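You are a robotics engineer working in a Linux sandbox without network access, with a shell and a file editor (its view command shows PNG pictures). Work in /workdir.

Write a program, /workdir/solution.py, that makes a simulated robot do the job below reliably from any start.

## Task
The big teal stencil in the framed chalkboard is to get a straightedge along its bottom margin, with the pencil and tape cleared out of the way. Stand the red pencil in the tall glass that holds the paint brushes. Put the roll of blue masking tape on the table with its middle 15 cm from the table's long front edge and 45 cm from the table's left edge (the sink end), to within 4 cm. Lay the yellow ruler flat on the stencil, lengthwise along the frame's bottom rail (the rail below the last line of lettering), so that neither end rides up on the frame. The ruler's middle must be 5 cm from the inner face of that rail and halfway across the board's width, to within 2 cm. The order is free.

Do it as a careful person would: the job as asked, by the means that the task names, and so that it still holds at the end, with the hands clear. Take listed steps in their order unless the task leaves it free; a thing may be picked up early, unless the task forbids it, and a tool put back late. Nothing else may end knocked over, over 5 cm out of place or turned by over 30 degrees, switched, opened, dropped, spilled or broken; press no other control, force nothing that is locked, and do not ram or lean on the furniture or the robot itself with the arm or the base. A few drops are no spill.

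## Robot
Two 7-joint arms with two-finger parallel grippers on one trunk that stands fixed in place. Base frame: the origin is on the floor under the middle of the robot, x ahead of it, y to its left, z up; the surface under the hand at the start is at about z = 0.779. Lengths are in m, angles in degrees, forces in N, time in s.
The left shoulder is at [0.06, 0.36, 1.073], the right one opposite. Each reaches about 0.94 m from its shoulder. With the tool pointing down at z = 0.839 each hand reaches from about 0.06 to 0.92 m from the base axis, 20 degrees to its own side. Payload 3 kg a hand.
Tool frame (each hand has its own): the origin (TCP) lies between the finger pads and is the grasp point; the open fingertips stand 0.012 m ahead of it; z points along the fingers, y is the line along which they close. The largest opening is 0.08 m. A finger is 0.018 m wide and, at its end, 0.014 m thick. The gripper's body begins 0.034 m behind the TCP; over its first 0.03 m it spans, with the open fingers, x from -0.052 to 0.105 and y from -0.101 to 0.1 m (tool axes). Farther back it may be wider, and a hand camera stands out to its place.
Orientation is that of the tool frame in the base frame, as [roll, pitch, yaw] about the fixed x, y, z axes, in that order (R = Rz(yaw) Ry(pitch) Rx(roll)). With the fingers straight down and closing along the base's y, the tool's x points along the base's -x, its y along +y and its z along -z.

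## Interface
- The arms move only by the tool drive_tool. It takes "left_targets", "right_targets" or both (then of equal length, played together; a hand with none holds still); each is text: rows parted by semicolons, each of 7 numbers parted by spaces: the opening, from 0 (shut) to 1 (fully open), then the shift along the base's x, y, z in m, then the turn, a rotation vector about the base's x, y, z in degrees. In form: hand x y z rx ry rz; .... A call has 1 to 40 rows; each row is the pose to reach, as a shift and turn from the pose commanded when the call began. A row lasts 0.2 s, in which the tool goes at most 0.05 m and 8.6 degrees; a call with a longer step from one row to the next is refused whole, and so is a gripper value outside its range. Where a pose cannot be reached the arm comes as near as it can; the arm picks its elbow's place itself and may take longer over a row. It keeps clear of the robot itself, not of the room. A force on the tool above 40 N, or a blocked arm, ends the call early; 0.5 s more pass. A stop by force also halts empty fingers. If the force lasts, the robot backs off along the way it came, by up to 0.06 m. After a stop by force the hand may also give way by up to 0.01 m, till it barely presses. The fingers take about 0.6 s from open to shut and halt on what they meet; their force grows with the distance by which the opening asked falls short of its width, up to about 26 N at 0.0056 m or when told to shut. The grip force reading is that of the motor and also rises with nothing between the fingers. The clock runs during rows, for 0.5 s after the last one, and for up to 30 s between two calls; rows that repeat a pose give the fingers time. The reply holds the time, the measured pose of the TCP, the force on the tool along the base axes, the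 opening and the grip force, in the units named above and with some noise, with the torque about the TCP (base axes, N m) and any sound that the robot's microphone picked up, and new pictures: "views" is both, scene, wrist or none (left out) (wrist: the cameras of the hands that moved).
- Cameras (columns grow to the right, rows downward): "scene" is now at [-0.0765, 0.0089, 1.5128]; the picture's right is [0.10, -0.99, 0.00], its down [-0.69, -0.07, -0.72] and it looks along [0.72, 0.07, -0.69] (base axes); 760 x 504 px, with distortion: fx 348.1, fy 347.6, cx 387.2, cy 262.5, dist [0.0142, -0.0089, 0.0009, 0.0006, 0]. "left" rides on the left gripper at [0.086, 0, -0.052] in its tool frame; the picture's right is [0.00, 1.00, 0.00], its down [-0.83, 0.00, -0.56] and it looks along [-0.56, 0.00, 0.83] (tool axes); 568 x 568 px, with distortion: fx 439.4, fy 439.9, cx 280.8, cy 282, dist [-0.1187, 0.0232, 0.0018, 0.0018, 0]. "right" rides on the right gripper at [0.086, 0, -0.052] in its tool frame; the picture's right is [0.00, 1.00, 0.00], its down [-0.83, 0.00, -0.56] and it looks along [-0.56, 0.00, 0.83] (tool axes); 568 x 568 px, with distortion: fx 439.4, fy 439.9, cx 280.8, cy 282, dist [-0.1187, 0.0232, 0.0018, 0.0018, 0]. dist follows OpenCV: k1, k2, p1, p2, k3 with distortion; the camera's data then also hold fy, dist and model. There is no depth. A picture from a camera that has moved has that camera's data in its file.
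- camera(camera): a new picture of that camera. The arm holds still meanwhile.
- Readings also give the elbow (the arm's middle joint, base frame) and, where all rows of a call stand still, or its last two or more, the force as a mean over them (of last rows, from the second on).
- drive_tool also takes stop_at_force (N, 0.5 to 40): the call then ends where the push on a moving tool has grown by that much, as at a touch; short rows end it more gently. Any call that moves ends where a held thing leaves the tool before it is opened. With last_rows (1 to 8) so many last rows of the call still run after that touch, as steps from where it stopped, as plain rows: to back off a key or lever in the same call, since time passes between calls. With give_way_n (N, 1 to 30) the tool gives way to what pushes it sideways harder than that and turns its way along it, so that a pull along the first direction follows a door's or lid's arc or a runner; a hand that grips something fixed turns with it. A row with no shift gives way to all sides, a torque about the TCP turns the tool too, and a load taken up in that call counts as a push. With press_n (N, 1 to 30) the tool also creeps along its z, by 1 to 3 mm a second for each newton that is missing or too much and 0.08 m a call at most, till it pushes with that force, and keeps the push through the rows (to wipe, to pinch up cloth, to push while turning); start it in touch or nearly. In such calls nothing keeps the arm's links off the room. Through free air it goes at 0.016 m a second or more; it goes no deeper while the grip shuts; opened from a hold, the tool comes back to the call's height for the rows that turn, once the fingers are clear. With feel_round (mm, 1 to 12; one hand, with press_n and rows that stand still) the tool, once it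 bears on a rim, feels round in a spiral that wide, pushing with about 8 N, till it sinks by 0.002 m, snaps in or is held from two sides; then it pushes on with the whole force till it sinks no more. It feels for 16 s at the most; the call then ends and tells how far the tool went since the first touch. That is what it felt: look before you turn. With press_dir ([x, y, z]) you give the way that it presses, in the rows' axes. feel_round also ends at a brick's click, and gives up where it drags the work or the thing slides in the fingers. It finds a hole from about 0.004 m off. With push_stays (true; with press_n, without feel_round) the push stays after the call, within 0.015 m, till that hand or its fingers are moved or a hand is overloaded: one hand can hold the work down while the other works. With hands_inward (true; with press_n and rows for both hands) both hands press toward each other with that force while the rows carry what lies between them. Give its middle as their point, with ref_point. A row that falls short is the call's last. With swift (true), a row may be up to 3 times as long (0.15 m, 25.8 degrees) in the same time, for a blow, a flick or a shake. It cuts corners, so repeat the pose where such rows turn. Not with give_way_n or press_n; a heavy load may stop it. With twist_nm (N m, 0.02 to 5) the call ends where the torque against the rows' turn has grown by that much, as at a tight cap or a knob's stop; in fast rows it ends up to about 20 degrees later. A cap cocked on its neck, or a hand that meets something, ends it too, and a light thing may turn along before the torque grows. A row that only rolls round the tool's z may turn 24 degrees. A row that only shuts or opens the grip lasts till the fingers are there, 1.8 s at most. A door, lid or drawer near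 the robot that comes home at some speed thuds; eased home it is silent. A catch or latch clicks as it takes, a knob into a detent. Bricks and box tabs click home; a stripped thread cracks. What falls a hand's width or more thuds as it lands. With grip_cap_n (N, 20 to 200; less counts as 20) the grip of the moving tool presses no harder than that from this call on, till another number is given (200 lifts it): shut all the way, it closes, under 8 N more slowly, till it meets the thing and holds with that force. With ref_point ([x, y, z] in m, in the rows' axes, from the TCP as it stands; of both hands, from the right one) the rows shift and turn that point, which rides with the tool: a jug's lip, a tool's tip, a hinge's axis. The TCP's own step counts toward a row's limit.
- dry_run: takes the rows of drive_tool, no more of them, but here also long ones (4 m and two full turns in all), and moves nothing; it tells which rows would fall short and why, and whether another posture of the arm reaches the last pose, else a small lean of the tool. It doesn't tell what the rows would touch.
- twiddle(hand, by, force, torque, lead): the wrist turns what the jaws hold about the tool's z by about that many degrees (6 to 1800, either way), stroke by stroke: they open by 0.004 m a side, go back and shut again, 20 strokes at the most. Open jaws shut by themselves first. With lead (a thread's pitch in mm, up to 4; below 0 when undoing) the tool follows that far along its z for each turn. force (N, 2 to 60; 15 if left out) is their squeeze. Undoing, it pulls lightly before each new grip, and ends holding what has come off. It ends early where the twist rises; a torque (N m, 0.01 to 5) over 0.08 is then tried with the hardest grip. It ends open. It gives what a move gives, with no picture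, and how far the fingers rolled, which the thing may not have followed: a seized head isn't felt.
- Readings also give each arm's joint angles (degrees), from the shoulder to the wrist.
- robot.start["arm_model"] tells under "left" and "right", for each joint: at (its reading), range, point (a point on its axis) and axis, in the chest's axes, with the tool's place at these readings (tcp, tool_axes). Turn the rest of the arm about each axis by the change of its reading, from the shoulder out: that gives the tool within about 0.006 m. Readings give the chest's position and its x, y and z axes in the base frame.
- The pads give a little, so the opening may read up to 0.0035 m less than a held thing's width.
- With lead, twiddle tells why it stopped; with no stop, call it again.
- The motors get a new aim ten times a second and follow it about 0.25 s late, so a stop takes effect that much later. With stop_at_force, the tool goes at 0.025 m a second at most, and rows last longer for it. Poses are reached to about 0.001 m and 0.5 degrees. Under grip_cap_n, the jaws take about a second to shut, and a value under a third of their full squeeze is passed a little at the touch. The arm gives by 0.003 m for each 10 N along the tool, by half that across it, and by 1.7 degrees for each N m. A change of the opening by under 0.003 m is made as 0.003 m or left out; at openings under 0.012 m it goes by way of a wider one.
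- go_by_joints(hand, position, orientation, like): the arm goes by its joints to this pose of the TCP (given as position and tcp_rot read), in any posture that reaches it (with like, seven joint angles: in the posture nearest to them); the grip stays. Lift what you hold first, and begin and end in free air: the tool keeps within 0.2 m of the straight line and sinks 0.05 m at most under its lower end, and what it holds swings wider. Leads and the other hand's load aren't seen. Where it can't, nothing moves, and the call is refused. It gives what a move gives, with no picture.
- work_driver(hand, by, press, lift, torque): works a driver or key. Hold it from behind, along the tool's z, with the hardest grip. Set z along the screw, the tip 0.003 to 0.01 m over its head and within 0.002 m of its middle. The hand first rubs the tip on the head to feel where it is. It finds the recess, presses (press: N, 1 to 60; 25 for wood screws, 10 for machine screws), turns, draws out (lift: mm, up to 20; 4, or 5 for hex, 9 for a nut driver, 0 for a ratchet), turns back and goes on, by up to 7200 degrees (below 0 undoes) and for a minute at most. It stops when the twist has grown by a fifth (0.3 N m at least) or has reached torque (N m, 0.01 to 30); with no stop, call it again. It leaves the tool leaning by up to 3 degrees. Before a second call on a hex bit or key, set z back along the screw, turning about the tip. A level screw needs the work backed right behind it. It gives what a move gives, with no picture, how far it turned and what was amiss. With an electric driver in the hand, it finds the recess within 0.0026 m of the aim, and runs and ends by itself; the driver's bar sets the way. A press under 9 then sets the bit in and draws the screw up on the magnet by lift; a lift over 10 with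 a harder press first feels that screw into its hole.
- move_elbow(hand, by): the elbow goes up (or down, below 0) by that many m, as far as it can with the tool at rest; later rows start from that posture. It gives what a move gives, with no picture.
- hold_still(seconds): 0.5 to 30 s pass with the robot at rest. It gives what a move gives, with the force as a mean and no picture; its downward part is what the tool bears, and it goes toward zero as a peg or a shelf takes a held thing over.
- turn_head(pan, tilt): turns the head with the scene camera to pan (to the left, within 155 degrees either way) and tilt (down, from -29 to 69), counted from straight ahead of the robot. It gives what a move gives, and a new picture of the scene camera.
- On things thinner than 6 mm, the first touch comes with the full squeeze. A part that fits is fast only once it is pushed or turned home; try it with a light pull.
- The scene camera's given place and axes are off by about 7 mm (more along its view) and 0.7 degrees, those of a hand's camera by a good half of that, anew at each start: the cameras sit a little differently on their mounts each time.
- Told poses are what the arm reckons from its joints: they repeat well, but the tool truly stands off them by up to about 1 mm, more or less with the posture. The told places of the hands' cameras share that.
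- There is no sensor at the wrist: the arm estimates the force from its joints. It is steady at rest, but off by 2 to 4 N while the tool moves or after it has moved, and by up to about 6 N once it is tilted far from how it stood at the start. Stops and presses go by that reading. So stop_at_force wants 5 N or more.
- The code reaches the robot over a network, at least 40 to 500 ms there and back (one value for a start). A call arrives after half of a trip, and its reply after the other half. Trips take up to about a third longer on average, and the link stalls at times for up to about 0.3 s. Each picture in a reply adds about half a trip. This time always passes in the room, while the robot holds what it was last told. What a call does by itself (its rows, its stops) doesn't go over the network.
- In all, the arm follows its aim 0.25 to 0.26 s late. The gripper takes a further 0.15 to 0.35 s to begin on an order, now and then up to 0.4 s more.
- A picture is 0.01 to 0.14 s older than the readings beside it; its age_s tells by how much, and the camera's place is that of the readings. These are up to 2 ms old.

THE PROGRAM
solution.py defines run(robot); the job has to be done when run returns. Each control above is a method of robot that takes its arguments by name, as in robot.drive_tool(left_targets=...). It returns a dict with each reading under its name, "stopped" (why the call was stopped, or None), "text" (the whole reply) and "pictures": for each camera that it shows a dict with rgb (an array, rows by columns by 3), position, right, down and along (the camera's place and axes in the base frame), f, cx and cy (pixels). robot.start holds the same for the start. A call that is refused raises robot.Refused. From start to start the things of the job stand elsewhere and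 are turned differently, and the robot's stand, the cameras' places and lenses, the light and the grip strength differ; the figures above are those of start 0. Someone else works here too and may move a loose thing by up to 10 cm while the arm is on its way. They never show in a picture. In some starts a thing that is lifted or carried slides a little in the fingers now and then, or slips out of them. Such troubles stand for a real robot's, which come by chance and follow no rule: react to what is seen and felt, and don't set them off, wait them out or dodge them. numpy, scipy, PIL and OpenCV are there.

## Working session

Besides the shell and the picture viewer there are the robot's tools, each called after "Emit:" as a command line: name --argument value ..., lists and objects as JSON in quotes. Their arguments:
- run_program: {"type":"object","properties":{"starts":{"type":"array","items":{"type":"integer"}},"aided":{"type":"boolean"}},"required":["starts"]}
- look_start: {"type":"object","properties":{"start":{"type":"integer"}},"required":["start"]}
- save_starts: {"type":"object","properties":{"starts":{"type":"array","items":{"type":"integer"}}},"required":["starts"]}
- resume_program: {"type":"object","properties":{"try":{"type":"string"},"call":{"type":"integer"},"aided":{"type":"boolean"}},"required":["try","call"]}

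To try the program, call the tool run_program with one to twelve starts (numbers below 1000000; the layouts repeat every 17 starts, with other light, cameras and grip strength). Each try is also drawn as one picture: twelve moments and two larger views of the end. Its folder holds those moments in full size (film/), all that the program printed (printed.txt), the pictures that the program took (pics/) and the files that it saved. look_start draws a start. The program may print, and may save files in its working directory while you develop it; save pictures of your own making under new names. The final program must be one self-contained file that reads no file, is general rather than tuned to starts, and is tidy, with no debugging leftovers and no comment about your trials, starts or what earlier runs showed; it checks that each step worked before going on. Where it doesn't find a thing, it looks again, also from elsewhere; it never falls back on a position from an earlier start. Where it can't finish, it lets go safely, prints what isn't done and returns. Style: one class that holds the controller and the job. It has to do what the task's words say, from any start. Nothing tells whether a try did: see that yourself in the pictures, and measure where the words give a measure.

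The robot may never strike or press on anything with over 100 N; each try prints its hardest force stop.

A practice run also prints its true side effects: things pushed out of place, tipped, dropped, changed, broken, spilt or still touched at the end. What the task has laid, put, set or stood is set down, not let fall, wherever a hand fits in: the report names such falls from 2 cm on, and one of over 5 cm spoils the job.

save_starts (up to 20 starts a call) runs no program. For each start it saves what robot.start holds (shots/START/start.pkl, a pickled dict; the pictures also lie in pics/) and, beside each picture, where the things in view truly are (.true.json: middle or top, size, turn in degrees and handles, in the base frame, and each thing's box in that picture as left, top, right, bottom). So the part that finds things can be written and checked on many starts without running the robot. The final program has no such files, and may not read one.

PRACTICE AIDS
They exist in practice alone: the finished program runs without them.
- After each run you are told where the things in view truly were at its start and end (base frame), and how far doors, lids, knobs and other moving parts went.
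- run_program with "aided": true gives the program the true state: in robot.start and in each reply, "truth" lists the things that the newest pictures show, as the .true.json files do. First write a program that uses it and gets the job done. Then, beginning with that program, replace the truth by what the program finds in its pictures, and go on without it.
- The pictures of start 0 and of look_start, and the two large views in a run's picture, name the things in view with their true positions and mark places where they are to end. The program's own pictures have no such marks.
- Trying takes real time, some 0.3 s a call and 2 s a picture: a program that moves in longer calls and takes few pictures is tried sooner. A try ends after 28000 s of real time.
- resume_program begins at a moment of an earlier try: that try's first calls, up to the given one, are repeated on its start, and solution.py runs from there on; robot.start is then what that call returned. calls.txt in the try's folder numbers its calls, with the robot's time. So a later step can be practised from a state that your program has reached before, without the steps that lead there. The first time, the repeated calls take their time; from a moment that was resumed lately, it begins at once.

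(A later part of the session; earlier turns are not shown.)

```bash
cd /workdir; cat -n dev/job.py | sed -n 1,480p
```

```text
     1	"""Clear the pencil and the tape off the stencil and lay the ruler along the frame's bottom rail.
     2	
     3	Lengths are in m and angles in degrees, in the robot's base frame.
     4	A pose is [x, y, z, yaw, pitch] of a TCP: at pitch 0 the fingers point down, at pitch 90 they are level, and
     5	yaw is the heading of the side of the hand that faces away from its camera.
     6	A place is [x, y, angle] of a thing. A grip is [along, across, yaw] of a TCP relative to a place.
     7	A step that goes wrong raises RuntimeError; the hands are then cleared and the step is begun afresh.
     8	"""
     9	import itertools
    10	
    11	import cv2
    12	import numpy as np
    13	from scipy import ndimage
    14	from scipy.optimize import least_squares
    15	from scipy.spatial.transform import Rotation
    16	
    17	
    18	class Job:
    19	    # What the task asks
    20	    TAPE_FROM_FRONT, TAPE_FROM_LEFT, TAPE_WITHIN = 0.15, 0.45, 0.025
    21	    RULER_FROM_RAIL, RULER_WITHIN, RULER_SKEW = 0.05, 0.014, 4
    22	    FINGER_ROOM = 0.004
    23	
    24	    # Heights and sizes of the things
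    25	    TABLE_Z = 0.779
    26	    STENCIL_Z = TABLE_Z + 0.010
    27	    RAIL_Z, RAIL_WIDTH, FRAME_DEPTH = TABLE_Z + 0.049, 0.015, 0.62
    28	    FLOOR_Z, RIM_Z, BRUSH_RADIUS = TABLE_Z + 0.014, TABLE_Z + 0.150, 0.05
    29	    ERASER_END, FERRULE_END, PAINT_END, PENCIL_LENGTH = 0.010, 0.024, 0.159, 0.172
    30	    SIZE = {"ruler": (0.312, 0.034), "pencil": (PENCIL_LENGTH, 0.0075)}
    31	    TAPE_RADIUS, TAPE_WALL_RADIUS = 0.056, 0.047
    32	    FACE_HEIGHT = {"tape": 0.025, "pencil": 0.004, "ruler": 0.003}
    33	    TAPE_BANDS = ((0.030, 0.040, -0.6), (0.043, 0.055, 1.0), (0.066, 0.072, -0.4))
    34	    RIM_BANDS = ((0.025, 0.028, -0.5), (0.030, 0.032, 1.0), (0.034, 0.037, -0.5))
    35	
    36	    # The hands and how they are used
    37	    SIDE = {"left": 1, "right": -1}
    38	    SHOULDER, REST = np.array([0.06, 0.36, 1.073]), np.array([0.40, 0.58])
    39	    REST_JOINTS = [-6, -30, -21, 129, -11, 80, -23]
    40	    WRIST_BACK, WRIST_OUT, BENT_ARM = 0.207, 0.088, 0.705
    41	    CAMERA = np.array([0.086, 0.0, -0.052])
    42	    FINGERTIP, FINGER_DEPTH, WIDEST = 0.012, 0.0255, 0.08
    43	    OPENING = {"tape": 0.05, "pencil": 0.022, "ruler": 0.045}
    44	    HELD_WIDTH = {"tape": (0.012, 0.028), "pencil": (0.004, 0.009), "ruler": (0.030, 0.038)}
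    45	    FERRULE_GRIP = np.array([0.017 - PENCIL_LENGTH / 2, 0.0, 0.0])
    46	    SKIM_Z, CARRY_Z, CLEAR_Z, OVER_BRUSHES_Z = TABLE_Z + np.array([0.069, 0.09, 0.32, 0.41])
    47	    TOUCH_FORCE, GRIP_FORCE = 6, 30
    48	
    49	    def __init__(self, robot):
    50	        self.robot = robot
    51	        self.state = robot.start
    52	        self.setbacks = (RuntimeError, robot.Refused, cv2.error)
    53	        self.pose = {hand: self.read_pose(hand, 0) for hand in self.SIDE}
    54	        self.opening = {hand: self.WIDEST for hand in self.SIDE}
    55	        self.mount = {}
    56	        self.place = {}
    57	        self.frame = self.half_width = self.corner = None
    58	        self.held = self.taken_from = None
    59	        self.laid = set()
    60	        self.misses = dict.fromkeys(self.OPENING, 0)
    61	
    62	    # ---------------------------------------------------------------- geometry
    63	
    64	    @staticmethod
    65	    def heading(angle):
    66	        return np.stack([np.cos(np.radians(angle)), np.sin(np.radians(angle))], -1)
    67	
    68	    @staticmethod
    69	    def wrap(angle, period=360):
    70	        return (angle + period / 2) % period - period / 2
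    71	
    72	    @staticmethod
    73	    def bearing(vector):
    74	        return np.degrees(np.arctan2(vector[1], vector[0]))
    75	
    76	    @staticmethod
    77	    def apart(a, b):
    78	        return np.linalg.norm(a[:2] - b[:2])
    79	
    80	    @staticmethod
    81	    def attitude(yaw, pitch):
    82	        return Rotation.from_euler("ZY", [yaw, pitch + 180], degrees=True)
    83	
    84	    @staticmethod
    85	    def at_height(pose, z):
    86	        return np.r_[pose[:2], z, pose[3:]]
    87	
    88	    @staticmethod
    89	    def box_gap(point, low, high):
    90	        return np.linalg.norm(np.maximum(0, np.maximum(np.subtract(low, point), np.subtract(point, high))), axis=-1)
    91	
    92	    def offset(self, place, along, across, turn=0):
    93	        """The place that lies so far along and across from another one."""
    94	        return np.r_[place[:2] + along * self.heading(place[2]) + across * self.heading(place[2] + 90), place[2] + turn]
    95	
    96	    def relative(self, place, points):
    97	        """How far points lie along and across from a place."""
    98	        return (points - place[:2]) @ self.heading(place[2] + np.array([0, 90])).T
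    99	
   100	    def grid(self, place, half_length, half_width, cell):
   101	        along, across = (np.arange(-round(h / cell), round(h / cell) + 1) * cell for h in (half_length, half_width))
   102	        return place[:2] + along[:, None, None] * self.heading(place[2]) + across[:, None] * self.heading(place[2] + 90)
   103	
   104	    def inset(self, points):
   105	        """How far points lie inside the frame's rails."""
   106	        inward, across = np.moveaxis(self.relative(self.frame, points), -1, 0)
   107	        return np.minimum(np.minimum(inward, self.FRAME_DEPTH - inward), self.half_width - np.abs(across))
   108	
   109	    def rail_gap(self, points):
   110	        """How far points lie from the nearest rail, on either side of it."""
   111	        return np.abs(self.inset(points) + self.RAIL_WIDTH / 2) - self.RAIL_WIDTH / 2
   112	
   113	    def gap(self, thing, place, points):
   114	        """How far points lie from a thing at a place."""
   115	        if thing == "tape":
   116	            return np.linalg.norm(points - place[:2], axis=-1) - self.TAPE_RADIUS
   117	        half = np.array(self.SIZE[thing]) / 2
   118	        return self.box_gap(self.relative(place, points), -half, half)
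   119	
   120	    def outline(self, thing, place):
   121	        """Points that cover a thing at a place."""
   122	        if thing == "tape":
   123	            return place[:2] + self.TAPE_RADIUS * self.heading(np.arange(0, 360, 5))
   124	        return self.grid(place, *np.array(self.SIZE[thing]) / 2, 0.002)
   125	
   126	    def leans(self, thing, place):
   127	        """Whether a thing lies so near a rail that it may be propped up on it."""
   128	        return self.rail_gap(self.outline(thing, place)).min() < 0.01
   129	
   130	    def surface(self, spot):
   131	        """The height of what a thing lies on at this spot."""
   132	        return self.STENCIL_Z if self.inset(spot[:2]) > 0 else self.TABLE_Z
   133	
   134	    def face(self, thing, spot):
   135	        """The height of the face by which a thing is recognised from above."""
   136	        return self.RIM_Z if thing == "glass" else self.surface(spot) + self.FACE_HEIGHT[thing]
   137	
   138	    # ---------------------------------------------------------------- moving
   139	
   140	    def read_pose(self, hand, yaw_near):
   141	        axes = Rotation.from_euler("xyz", self.state[hand + "_tcp_rot"], degrees=True).as_matrix()
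   142	        yaw = yaw_near + self.wrap(self.bearing(axes[:, 1]) - 90 - yaw_near)
   143	        pitch = self.bearing([-axes[2, 2], -axes[:2, 2] @ self.heading(yaw)])
   144	        return np.r_[self.state[hand + "_position"], yaw, pitch]
   145	
   146	    def pose_at(self, hand, place, z, pitch=0):
   147	        """A pose at a place, with the yaw wound so that the wrist stays within its range."""
   148	        side = self.SIDE[hand]
   149	        middle = self.bearing(place[:2] - self.SHOULDER[:2] * [1, side]) - 45 * side
   150	        return np.r_[place[:2], z, middle + self.wrap(place[2] - middle), pitch]
   151	
   152	    @staticmethod
   153	    def path(start, way, step, turn):
   154	        poses = []
   155	        for target in way:
   156	            change = target - start
   157	            count = int(np.ceil(max(np.linalg.norm(change[:3]) / step, np.hypot(*change[3:]) / turn, 1)))
   158	            poses += [start + change * k / count for k in range(1, count + 1)]
   159	            start = target
   160	        return poses
   161	
   162	    def rows(self, hand, poses):
   163	        back = Rotation.from_euler("xyz", self.state[hand + "_tcp_rot"], degrees=True).inv()
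   164	        rows, turn = [], np.zeros(3)
   165	        for pose in poses:
   166	            short = (self.attitude(*pose[3:]) * back).as_rotvec(degrees=True)
   167	            long = short * (1 - 360 / max(np.linalg.norm(short), 1e-6))
   168	            turn = short if np.linalg.norm(short - turn) <= np.linalg.norm(long - turn) else long
   169	            row = [self.opening[hand] / self.WIDEST, *(pose[:3] - self.pose[hand][:3]), *turn]
   170	            rows.append(" ".join(f"{value:.5f}" for value in row))
   171	        return {hand + "_targets": ";".join(rows)}
   172	
   173	    def stays_bent(self, hand, *way):
   174	        """Whether the elbow stays bent at the poses and on rising from them. A straight arm can lock."""
   175	        for pose in way:
   176	            tcp = np.r_[pose[:2], max(pose[2], self.CLEAR_Z)]
   177	            x, y, z = self.attitude(*pose[3:]).inv().apply(self.SHOULDER * [1, self.SIDE[hand], 1] - tcp)
   178	            if np.hypot(np.hypot(x, y) - self.WRIST_OUT, z + self.WRIST_BACK) > self.BENT_ARM:
   179	                return False
   180	        return True
   181	
   182	    def can_reach(self, hand, *way):
   183	        poses = self.path(self.pose[hand], way, 0.3, 40)
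   184	        if len(poses) > 40 or not self.stays_bent(hand, *way):
   185	            return False
   186	        return "fall short" not in self.robot.dry_run(**self.rows(hand, poses))["text"]
   187	
   188	    def move(self, hand, *way, step=0.04, feel=False, press=False):
   189	        """Move through the poses. With feel, end at a touch and tell whether there was one; with press, bear down."""
   190	        poses = self.path(self.pose[hand], way, step, 7)
   191	        guard = {"stop_at_force": self.TOUCH_FORCE} if feel else {"press_n": self.TOUCH_FORCE} if press else {}
   192	        for first in range(0, len(poses), 40):
   193	            part = poses[first:first + 40]
   194	            self.state = self.robot.drive_tool(**self.rows(hand, part), **guard)
   195	            self.pose[hand] = self.read_pose(hand, np.mean([self.pose[hand][3], part[-1][3]]))
   196	            self.check_hold()
   197	            if self.state["stopped"]:
   198	                if feel:
   199	                    return True
   200	                raise RuntimeError(f"the {hand} hand was stopped: {self.state['stopped']}")
   201	            if not press and np.linalg.norm(self.pose[hand][:3] - part[-1][:3]) > 0.01:
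   202	                raise RuntimeError(f"the {hand} hand fell short of its aim")
   203	        return False
   204	
   205	    def move_up(self, hand, z, **how):
   206	        return self.move(hand, self.at_height(self.pose[hand], z), **how)
   207	
   208	    def lower(self, hand, pose, lowest):
   209	        """Feel down to a pose, then slowly on to the lowest height. Gives the height of a touch, or None."""
   210	        for z, step in ((pose[2], 0.004), (lowest, 0.0012)):
   211	            touches = []
   212	            while self.pose[hand][2] > z + 0.001 and self.move(hand, self.at_height(pose, z), step=step, feel=True):
   213	                touches.append(self.pose[hand][2])
   214	                if z == lowest or len(touches) > 1 and touches[-2] - touches[-1] < 0.003:
   215	                    return touches[-1]
   216	        return None
   217	
   218	    def set_fingers(self, hand, opening):
   219	        self.opening[hand] = opening
   220	        row = f"{opening / self.WIDEST:.5f} 0 0 0 0 0 0"
   221	        self.state = self.robot.drive_tool(**{hand + "_targets": ";".join([row] * 3)}, grip_cap_n=self.GRIP_FORCE)
   222	        self.pose[hand] = self.read_pose(hand, self.pose[hand][3])
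   223	
   224	    def ease_off(self, hand, z):
   225	        """Creep up to a height, so that moving fingertips neither scrape the surface nor pinch up the stencil."""
   226	        for _ in range(8):
   227	            if self.pose[hand][2] < z:
   228	                self.move_up(hand, max(z, self.pose[hand][2] + 0.0004))
   229	
   230	    def let_go(self, hand, thing):
   231	        self.ease_off(hand, self.pose[hand][2] + 0.0012)
   232	        self.held = None
   233	        self.set_fingers(hand, self.OPENING[thing])
   234	
   235	    def holds(self, hand, thing):
   236	        low, high = self.HELD_WIDTH[thing]
   237	        return low < self.state[hand + "_grip_width"] < high
   238	
   239	    def check_hold(self):
   240	        if self.held and not self.holds(*self.held):
   241	            (hand, thing), self.held = self.held, None
   242	            self.place[thing] = np.r_[self.pose[hand][:2], 0]
   243	            raise RuntimeError(f"the {thing} slipped out of the fingers")
   244	
   245	    def rise(self, hand):
   246	        """Go straight up till the hand clears everything on the table."""
   247	        if self.pose[hand][2] < self.CLEAR_Z - 0.005:
   248	            self.move_up(hand, self.CLEAR_Z)
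   249	        if not self.held:
   250	            self.opening[hand] = self.WIDEST
   251	
   252	    def park(self, hand):
   253	        """Bring a hand to its rest, by the joints if the arm cannot go straight there or arrives twisted."""
   254	        rest = np.r_[self.REST * [1, self.SIDE[hand]], self.OVER_BRUSHES_Z, 0, 0]
   255	        if self.apart(self.pose[hand], rest) < 0.02:
   256	            return
   257	        self.rise(hand)
   258	        if self.can_reach(hand, rest):
   259	            self.move(hand, rest)
   260	            if abs(self.state[hand + "_joint angles"][2]) < 45:
   261	                return
   262	        self.state = self.robot.go_by_joints(hand=hand, position=rest[:3].tolist(), orientation=[180, 0, 180],
   263	                                             like=self.REST_JOINTS)
   264	        self.pose[hand] = self.read_pose(hand, 0)
   265	
   266	    def use(self, hand):
   267	        """Make room for one hand."""
   268	        self.park("right" if hand == "left" else "left")
   269	        self.rise(hand)
   270	
   271	    def hands_for(self, thing, spot):
   272	        """The hands, the handier one first."""
   273	        left_from = 0.25 if thing in ("pencil", "glass") else -0.25
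   274	        return ("left", "right") if spot[1] > left_from else ("right", "left")
   275	
   276	    # ---------------------------------------------------------------- pictures
   277	
   278	    def shoot(self, camera, reply=None):
   279	        """A new picture (or a reply's), corrected for the camera's mount, with a mask that leaves out the fingers."""
   280	        picture = dict((reply or self.robot.camera(camera=camera))["pictures"][camera])
   281	        v, u = np.indices(picture["rgb"].shape[:2])
   282	        clear = np.pad(np.ones_like(u[3:-3, 3:-3], np.uint8), 3)
   283	        if camera in self.SIDE:
   284	            gap = self.state[camera + "_grip_width"] / 0.21 - 0.06
   285	            clear[(v > picture["cy"] + 0.26 * picture["fy"]) & (np.abs(u - picture["cx"]) > gap * picture["f"])] = 0
   286	        picture.update(clear=clear, smooth=cv2.GaussianBlur(np.float32(picture["rgb"]), (0, 0), 0.7),
   287	                       axes=np.array([picture["right"], picture["down"], picture["along"]]))
   288	        return self.remount(picture, self.mount.get(camera, np.zeros(6)))
   289	
   290	    @staticmethod
   291	    def remount(picture, mount):
   292	        return dict(picture, axes=Rotation.from_rotvec(mount[:3]).as_matrix() @ picture["axes"],
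   293	                    position=picture["position"] + mount[3:] @ picture["axes"])
   294	
   295	    def view_pose(self, hand, place, z, height, pitch):
   296	        """The pose from which the hand's camera has a point in the middle of its free view."""
   297	        camera = self.attitude(place[2], pitch).apply(self.CAMERA)
   298	        back = (height + camera[2] - z) * np.tan(np.radians(25 - pitch))
   299	        return self.pose_at(hand, self.offset(place, -back, 0) - [*camera[:2], 0], height, pitch)
   300	
   301	    def look(self, hand, spot, z, yaw=0, height=CLEAR_Z):
   302	        """A picture of a spot from as steeply above as the arm can reach; None if it cannot."""
   303	        self.use(hand)
   304	        for pitch in (25, 12, 0, -15):
   305	            pose = self.view_pose(hand, np.r_[spot[:2], yaw], z, height, pitch)
   306	            if self.can_reach(hand, pose):
   307	                self.move(hand, pose)
   308	                return self.shoot(hand)
   309	        return None
   310	
   311	    def overviews(self):
   312	        """Pictures of the table from the head, with the arms out of the way."""
   313	        for hand in self.SIDE:
   314	            self.park(hand)
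   315	        for pan in (0, -35, 35):
   316	            yield self.shoot("scene", self.robot.turn_head(pan=pan, tilt=45))
   317	
   318	    @staticmethod
   319	    def sample(picture, points, z):
   320	        """The picture's colours at points of a level plane, and which of the points it shows."""
   321	        offset = np.dstack([points, np.full(points.shape[:2], z)]) - picture["position"]
   322	        x, y, depth = np.moveaxis(offset @ picture["axes"].T, 2, 0)
   323	        x, y = x / np.maximum(depth, 1e-3), y / np.maximum(depth, 1e-3)
   324	        k1, k2, p1, p2, k3 = picture["dist"]
   325	        r2 = np.minimum(x * x + y * y, 3)
   326	        radial = 1 + r2 * (k1 + r2 * (k2 + r2 * k3))
   327	        u = np.float32(picture["cx"] + picture["f"] * (x * radial + 2 * p1 * x * y + p2 * (r2 + 2 * x * x)))
   328	        v = np.float32(picture["cy"] + picture["fy"] * (y * radial + 2 * p2 * x * y + p1 * (r2 + 2 * y * y)))
   329	        shown = (cv2.remap(picture["clear"], u, v, cv2.INTER_NEAREST) > 0) & (depth > 0) & (r2 < 3)
   330	        return cv2.remap(picture["smooth"], u, v, cv2.INTER_LINEAR), shown
   331	
   332	    @staticmethod
   333	    def tint(rgb, colour):
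   334	        """How strongly colours lean to the named one, whatever their brightness. A warm black is no red."""
   335	        r, g, b = np.moveaxis(rgb, -1, 0)
   336	        warm, green = r - b, 2 * g - r - b
   337	        lead = {"yellow": np.minimum(warm, green), "red": np.minimum(warm, -green),
   338	                "teal": np.minimum(g, b) - r, "blue": b - np.maximum(r, g)}[colour]
   339	        return np.maximum(lead, 0) / (np.maximum(np.maximum(r, g), np.maximum(b, 90 * (colour == "red"))) + 15)
   340	
   341	    @staticmethod
   342	    def is_wood(rgb):
   343	        r, g, b = np.moveaxis(rgb, -1, 0)
   344	        return (r > 60) & (g > 0.55 * r) & (g < 0.95 * r) & (b > 0.5 * g) & (b < 0.92 * g)
   345	
   346	    @staticmethod
   347	    def strokes(rgb, kernel):
   348	        """How much darker than their surroundings lines are that are thinner than the kernel."""
   349	        light = rgb.sum(2)
   350	        around = cv2.morphologyEx(light, cv2.MORPH_CLOSE, kernel)
   351	        return (around - light) / (around + 60)
   352	
   353	    @staticmethod
   354	    def peak(score):
   355	        return np.unravel_index(score.argmax(), score.shape)
   356	
   357	    @staticmethod
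   358	    def largest_patch(mask):
   359	        labels, _ = ndimage.label(cv2.morphologyEx(np.uint8(mask), cv2.MORPH_CLOSE, np.ones((3, 3))))
   360	        return mask & (labels == 1 + np.bincount(labels.ravel(), minlength=2)[1:].argmax())
   361	
   362	    # ---------------------------------------------------------------- recognising
   363	
   364	    def see_stencil(self, picture):
   365	        """The stencil's middle, headed away from the rail that it lies against; None if it is not in view."""
   366	        cell = 0.004
   367	        points = self.grid(np.array([0.6, 0, 0]), 0.6, 0.8, cell)
   368	        rgb, shown = self.sample(picture, points, self.STENCIL_Z)
   369	        teal = self.largest_patch(shown & (self.tint(rgb, "teal") > 0.17))
   370	        if teal.sum() * cell ** 2 < 0.03:
   371	            return None
   372	        middle, size, angle = cv2.minAreaRect(np.float32(points[teal]))
   373	        ways = [np.r_[middle, self.wrap(angle + 90 * (size[0] > size[1]) + turn)] for turn in (0, 180)]
   374	        beyond = [self.grid(self.offset(way, min(size) / 2 + 0.06, 0), 0.01, 0.15, cell) for way in ways]
   375	        return ways[np.argmin([np.median(self.sample(picture, strip, self.STENCIL_Z)[0]) for strip in beyond])]
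   376	
   377	    def see_frame(self, picture, stencil):
   378	        """The middle of the bottom rail's inner face, headed into the frame, and half the board's width."""
   379	        points = self.grid(stencil, 0.22, 0.32, 0.001)
   380	        rgb, shown = self.sample(picture, points, self.STENCIL_Z)
   381	        teal = self.largest_patch(shown & (self.tint(rgb, "teal") > 0.17))
   382	        columns = np.flatnonzero(teal.sum(0) > 30)
   383	        rows = teal.argmax(0)[columns]
   384	        edge = points[rows, columns][shown[rows - 8, columns]]
   385	        if len(edge) < 250:
   386	            return None
   387	        camera = picture["position"]
   388	        if self.relative(stencil, camera[:2])[0] < np.median(self.relative(stencil, edge)[:, 0]):
   389	            edge += (camera[:2] - edge) * (self.RAIL_Z - self.STENCIL_Z) / (camera[2] - self.STENCIL_Z)
   390	        line = cv2.fitLine(np.float32(edge), cv2.DIST_L1, 0, 1e-4, 1e-4).ravel()
   391	        rail = np.r_[line[2:], stencil[2] + self.wrap(self.bearing(line) + 90 - stencil[2], 180)]
   392	
   393	        light = rgb.max(2)
   394	        board = self.largest_patch(teal | shown & (light < 0.35 * np.median(light[teal])))
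   395	        rows = np.flatnonzero(teal.sum(1) > 100)
   396	        sides = []
   397	        for ends, outward in ((board.argmax(1), -1), (board.shape[1] - 1 - board[:, ::-1].argmax(1), 1)):
   398	            seen = rows[shown[rows, np.clip(ends[rows] + 5 * outward, 0, board.shape[1] - 1)]]
   399	            if len(seen) < 40:
   400	                return None
   401	            sides.append(np.median(self.relative(rail, points[seen, ends[seen]])[:, 1]))
   402	        return self.offset(rail, 0, np.mean(sides)), (sides[1] - sides[0]) / 2
   403	
   404	    def see_corner(self, picture, spot):
   405	        """The table's front left corner, headed along its left edge; None if it is not in view.
   406	
   407	        At both edges the wood is lighter or warmer than the floor, and never much paler, as a sheet on it would be.
   408	        """
   409	        found = []
   410	        weights = np.r_[np.full(15, 3), np.ones(50)] / 95
   411	        for angle in np.arange(-15.0, 15.5):
   412	            points = self.grid(np.r_[spot, angle], 0.3, 0.3, 0.003)
   413	            rgb, shown = self.sample(picture, points, self.TABLE_Z)
   414	            light = cv2.medianBlur(np.log(rgb.sum(2) + 15), 5)
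   415	            warmth = cv2.medianBlur((rgb[..., 0] - rgb[..., 2]) / (rgb[..., 0] + 15), 5)
   416	            shown = np.pad(shown[3:-3, 3:-3], 3)
   417	            wood = shown & self.is_wood(rgb)
   418	            score = 1
   419	            for axis, inward in ((0, 1), (1, -1)):
   420	                lighter, warmer = (np.roll(m, -inward, axis) - np.roll(m, inward, axis) for m in (light, warmth))
   421	                step = np.maximum(lighter, warmer) * (warmer > -0.1)
   422	                step *= np.roll(wood, -2 * inward, axis) & np.roll(shown, 2 * inward, axis)
   423	                edge = np.clip(step / 0.15, 0, 1) + 0.3 * np.clip(step, 0, 0.6)
   424	                score = score * ndimage.correlate1d(edge, weights[::-inward], 1 - axis, mode="constant",
   425	                                                    origin=inward * (len(weights) // 2))
   426	            found.append((score.max(), np.r_[points[self.peak(score)], angle]))
   427	        score, corner = max(found, key=lambda pair: pair[0])
   428	        return corner if score > 0.5 else None
   429	
   430	    def ring_score(self, match, bands, side=None):
   431	        """How well a map of 1 mm cells fits rings round each cell: all round, or on one side only."""
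   432	        cells = self.grid(np.zeros(3), bands[-1][1], bands[-1][1], 0.001)
   433	        radius = np.linalg.norm(cells, axis=2)
   434	        part = side is None or cells @ self.heading(side) > radius / 2
   435	        rings = [((radius >= low) & (radius <= high) & part, weight) for low, high, weight in bands]
   436	        kernel = sum(ring * weight / ring.sum() for ring, weight in rings)
   437	        return cv2.filter2D(np.float32(np.clip(match, 0, 1)), -1, kernel, borderType=cv2.BORDER_CONSTANT)
   438	
   439	    def see_tape(self, picture, spot, reach):
   440	        """The best match for a blue ring."""
   441	        points = self.grid(np.r_[spot[:2], 0], reach + 0.07, reach + 0.07, 0.001)
   442	        rgb, shown = self.sample(picture, points, self.face("tape", spot))
   443	        score = self.ring_score(self.tint(rgb, "blue") / 0.25 * shown, self.TAPE_BANDS)
   444	        return score.max() / 0.3, np.r_[points[self.peak(score)], 0]
   445	
   446	    def see_rim(self, picture, spot, reach):
   447	        """The best match for a thin dark ring with the table showing through. It may fade only beyond the table."""
   448	        points = self.grid(np.r_[spot[:2], 0], reach + 0.04, reach + 0.04, 0.001)
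   449	        rgb, shown = self.sample(picture, points, self.RIM_Z)
   450	        match = self.strokes(rgb, cv2.getStructuringElement(cv2.MORPH_ELLIPSE, (7, 7))) / 0.2 * shown
   451	        sides = np.array([self.ring_score(match, self.RIM_BANDS, side) for side in range(0, 360, 45)])
   452	        camera = picture["position"]
   453	        behind = points + (points - camera[:2]) * (self.RIM_Z - self.TABLE_Z) / (camera[2] - self.RIM_Z)
   454	        beyond = self.relative(self.corner, behind)[..., 0] < 0
   455	        faded = np.array([self.ring_score(beyond, [(0.031, 0.035, 0.5)], side) for side in range(0, 360, 45)])
   456	        score = np.minimum((sides + faded).min(0), sides.mean(0)) * (self.relative(self.corner, points)[..., 0] > 0)
   457	        score *= np.clip(cv2.blur(np.float32(self.is_wood(rgb)), (65, 65)) / 0.6, 0.3, 1)
   458	        near = np.linalg.norm(points - points[self.peak(score)], axis=2) < 0.004
   459	        return score.max() / 0.22, np.r_[points[self.peak(sides.mean(0) * near)], 0]
   460	
   461	    def see_brushes(self, picture, spot, reach):
   462	        """The best match for thin upright strokes that stand on the table, in a picture from the side."""
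   463	        points = self.grid(np.r_[spot[:2], 0], reach + 0.02, reach + 0.02, 0.002)
   464	        layers = [self.strokes(self.sample(picture, points, self.TABLE_Z + height)[0], np.ones((1, 9)))
   465	                  for height in np.arange(0.03, 0.2, 0.02)]
   466	        score = np.min([cv2.blur(np.minimum(layer, 0.2), (25, 5)) for layer in layers], axis=0)
   467	        score *= cv2.blur(np.float32(self.is_wood(self.sample(picture, points, self.TABLE_Z)[0])), (45, 45))
   468	        score = np.pad(score[10:-10, 10:-10], 10)
   469	        return score.max() / 0.03, np.r_[points[self.peak(score)], 0]
   470	
   471	    def see_bar(self, picture, thing, spot, reach, angles):
   472	        """The best match for the yellow of the ruler or the red of the pencil. Hidden or glaring parts don't count."""
   473	        ruler = thing == "ruler"
   474	        length, width = self.SIZE[thing][0] if ruler else self.PAINT_END - self.FERRULE_END, self.SIZE[thing][1]
   475	        close = reach < 0.06
   476	        cell = width / (20 if close and ruler else 8 if close else 4)
   477	        span, breadth = round(length / cell) | 1, round(width / cell)
   478	        found = []
   479	        for angle in angles:
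   480	            points = self.grid(np.r_[spot[:2], angle], reach + length / 2, reach + 2 * width, cell)
```

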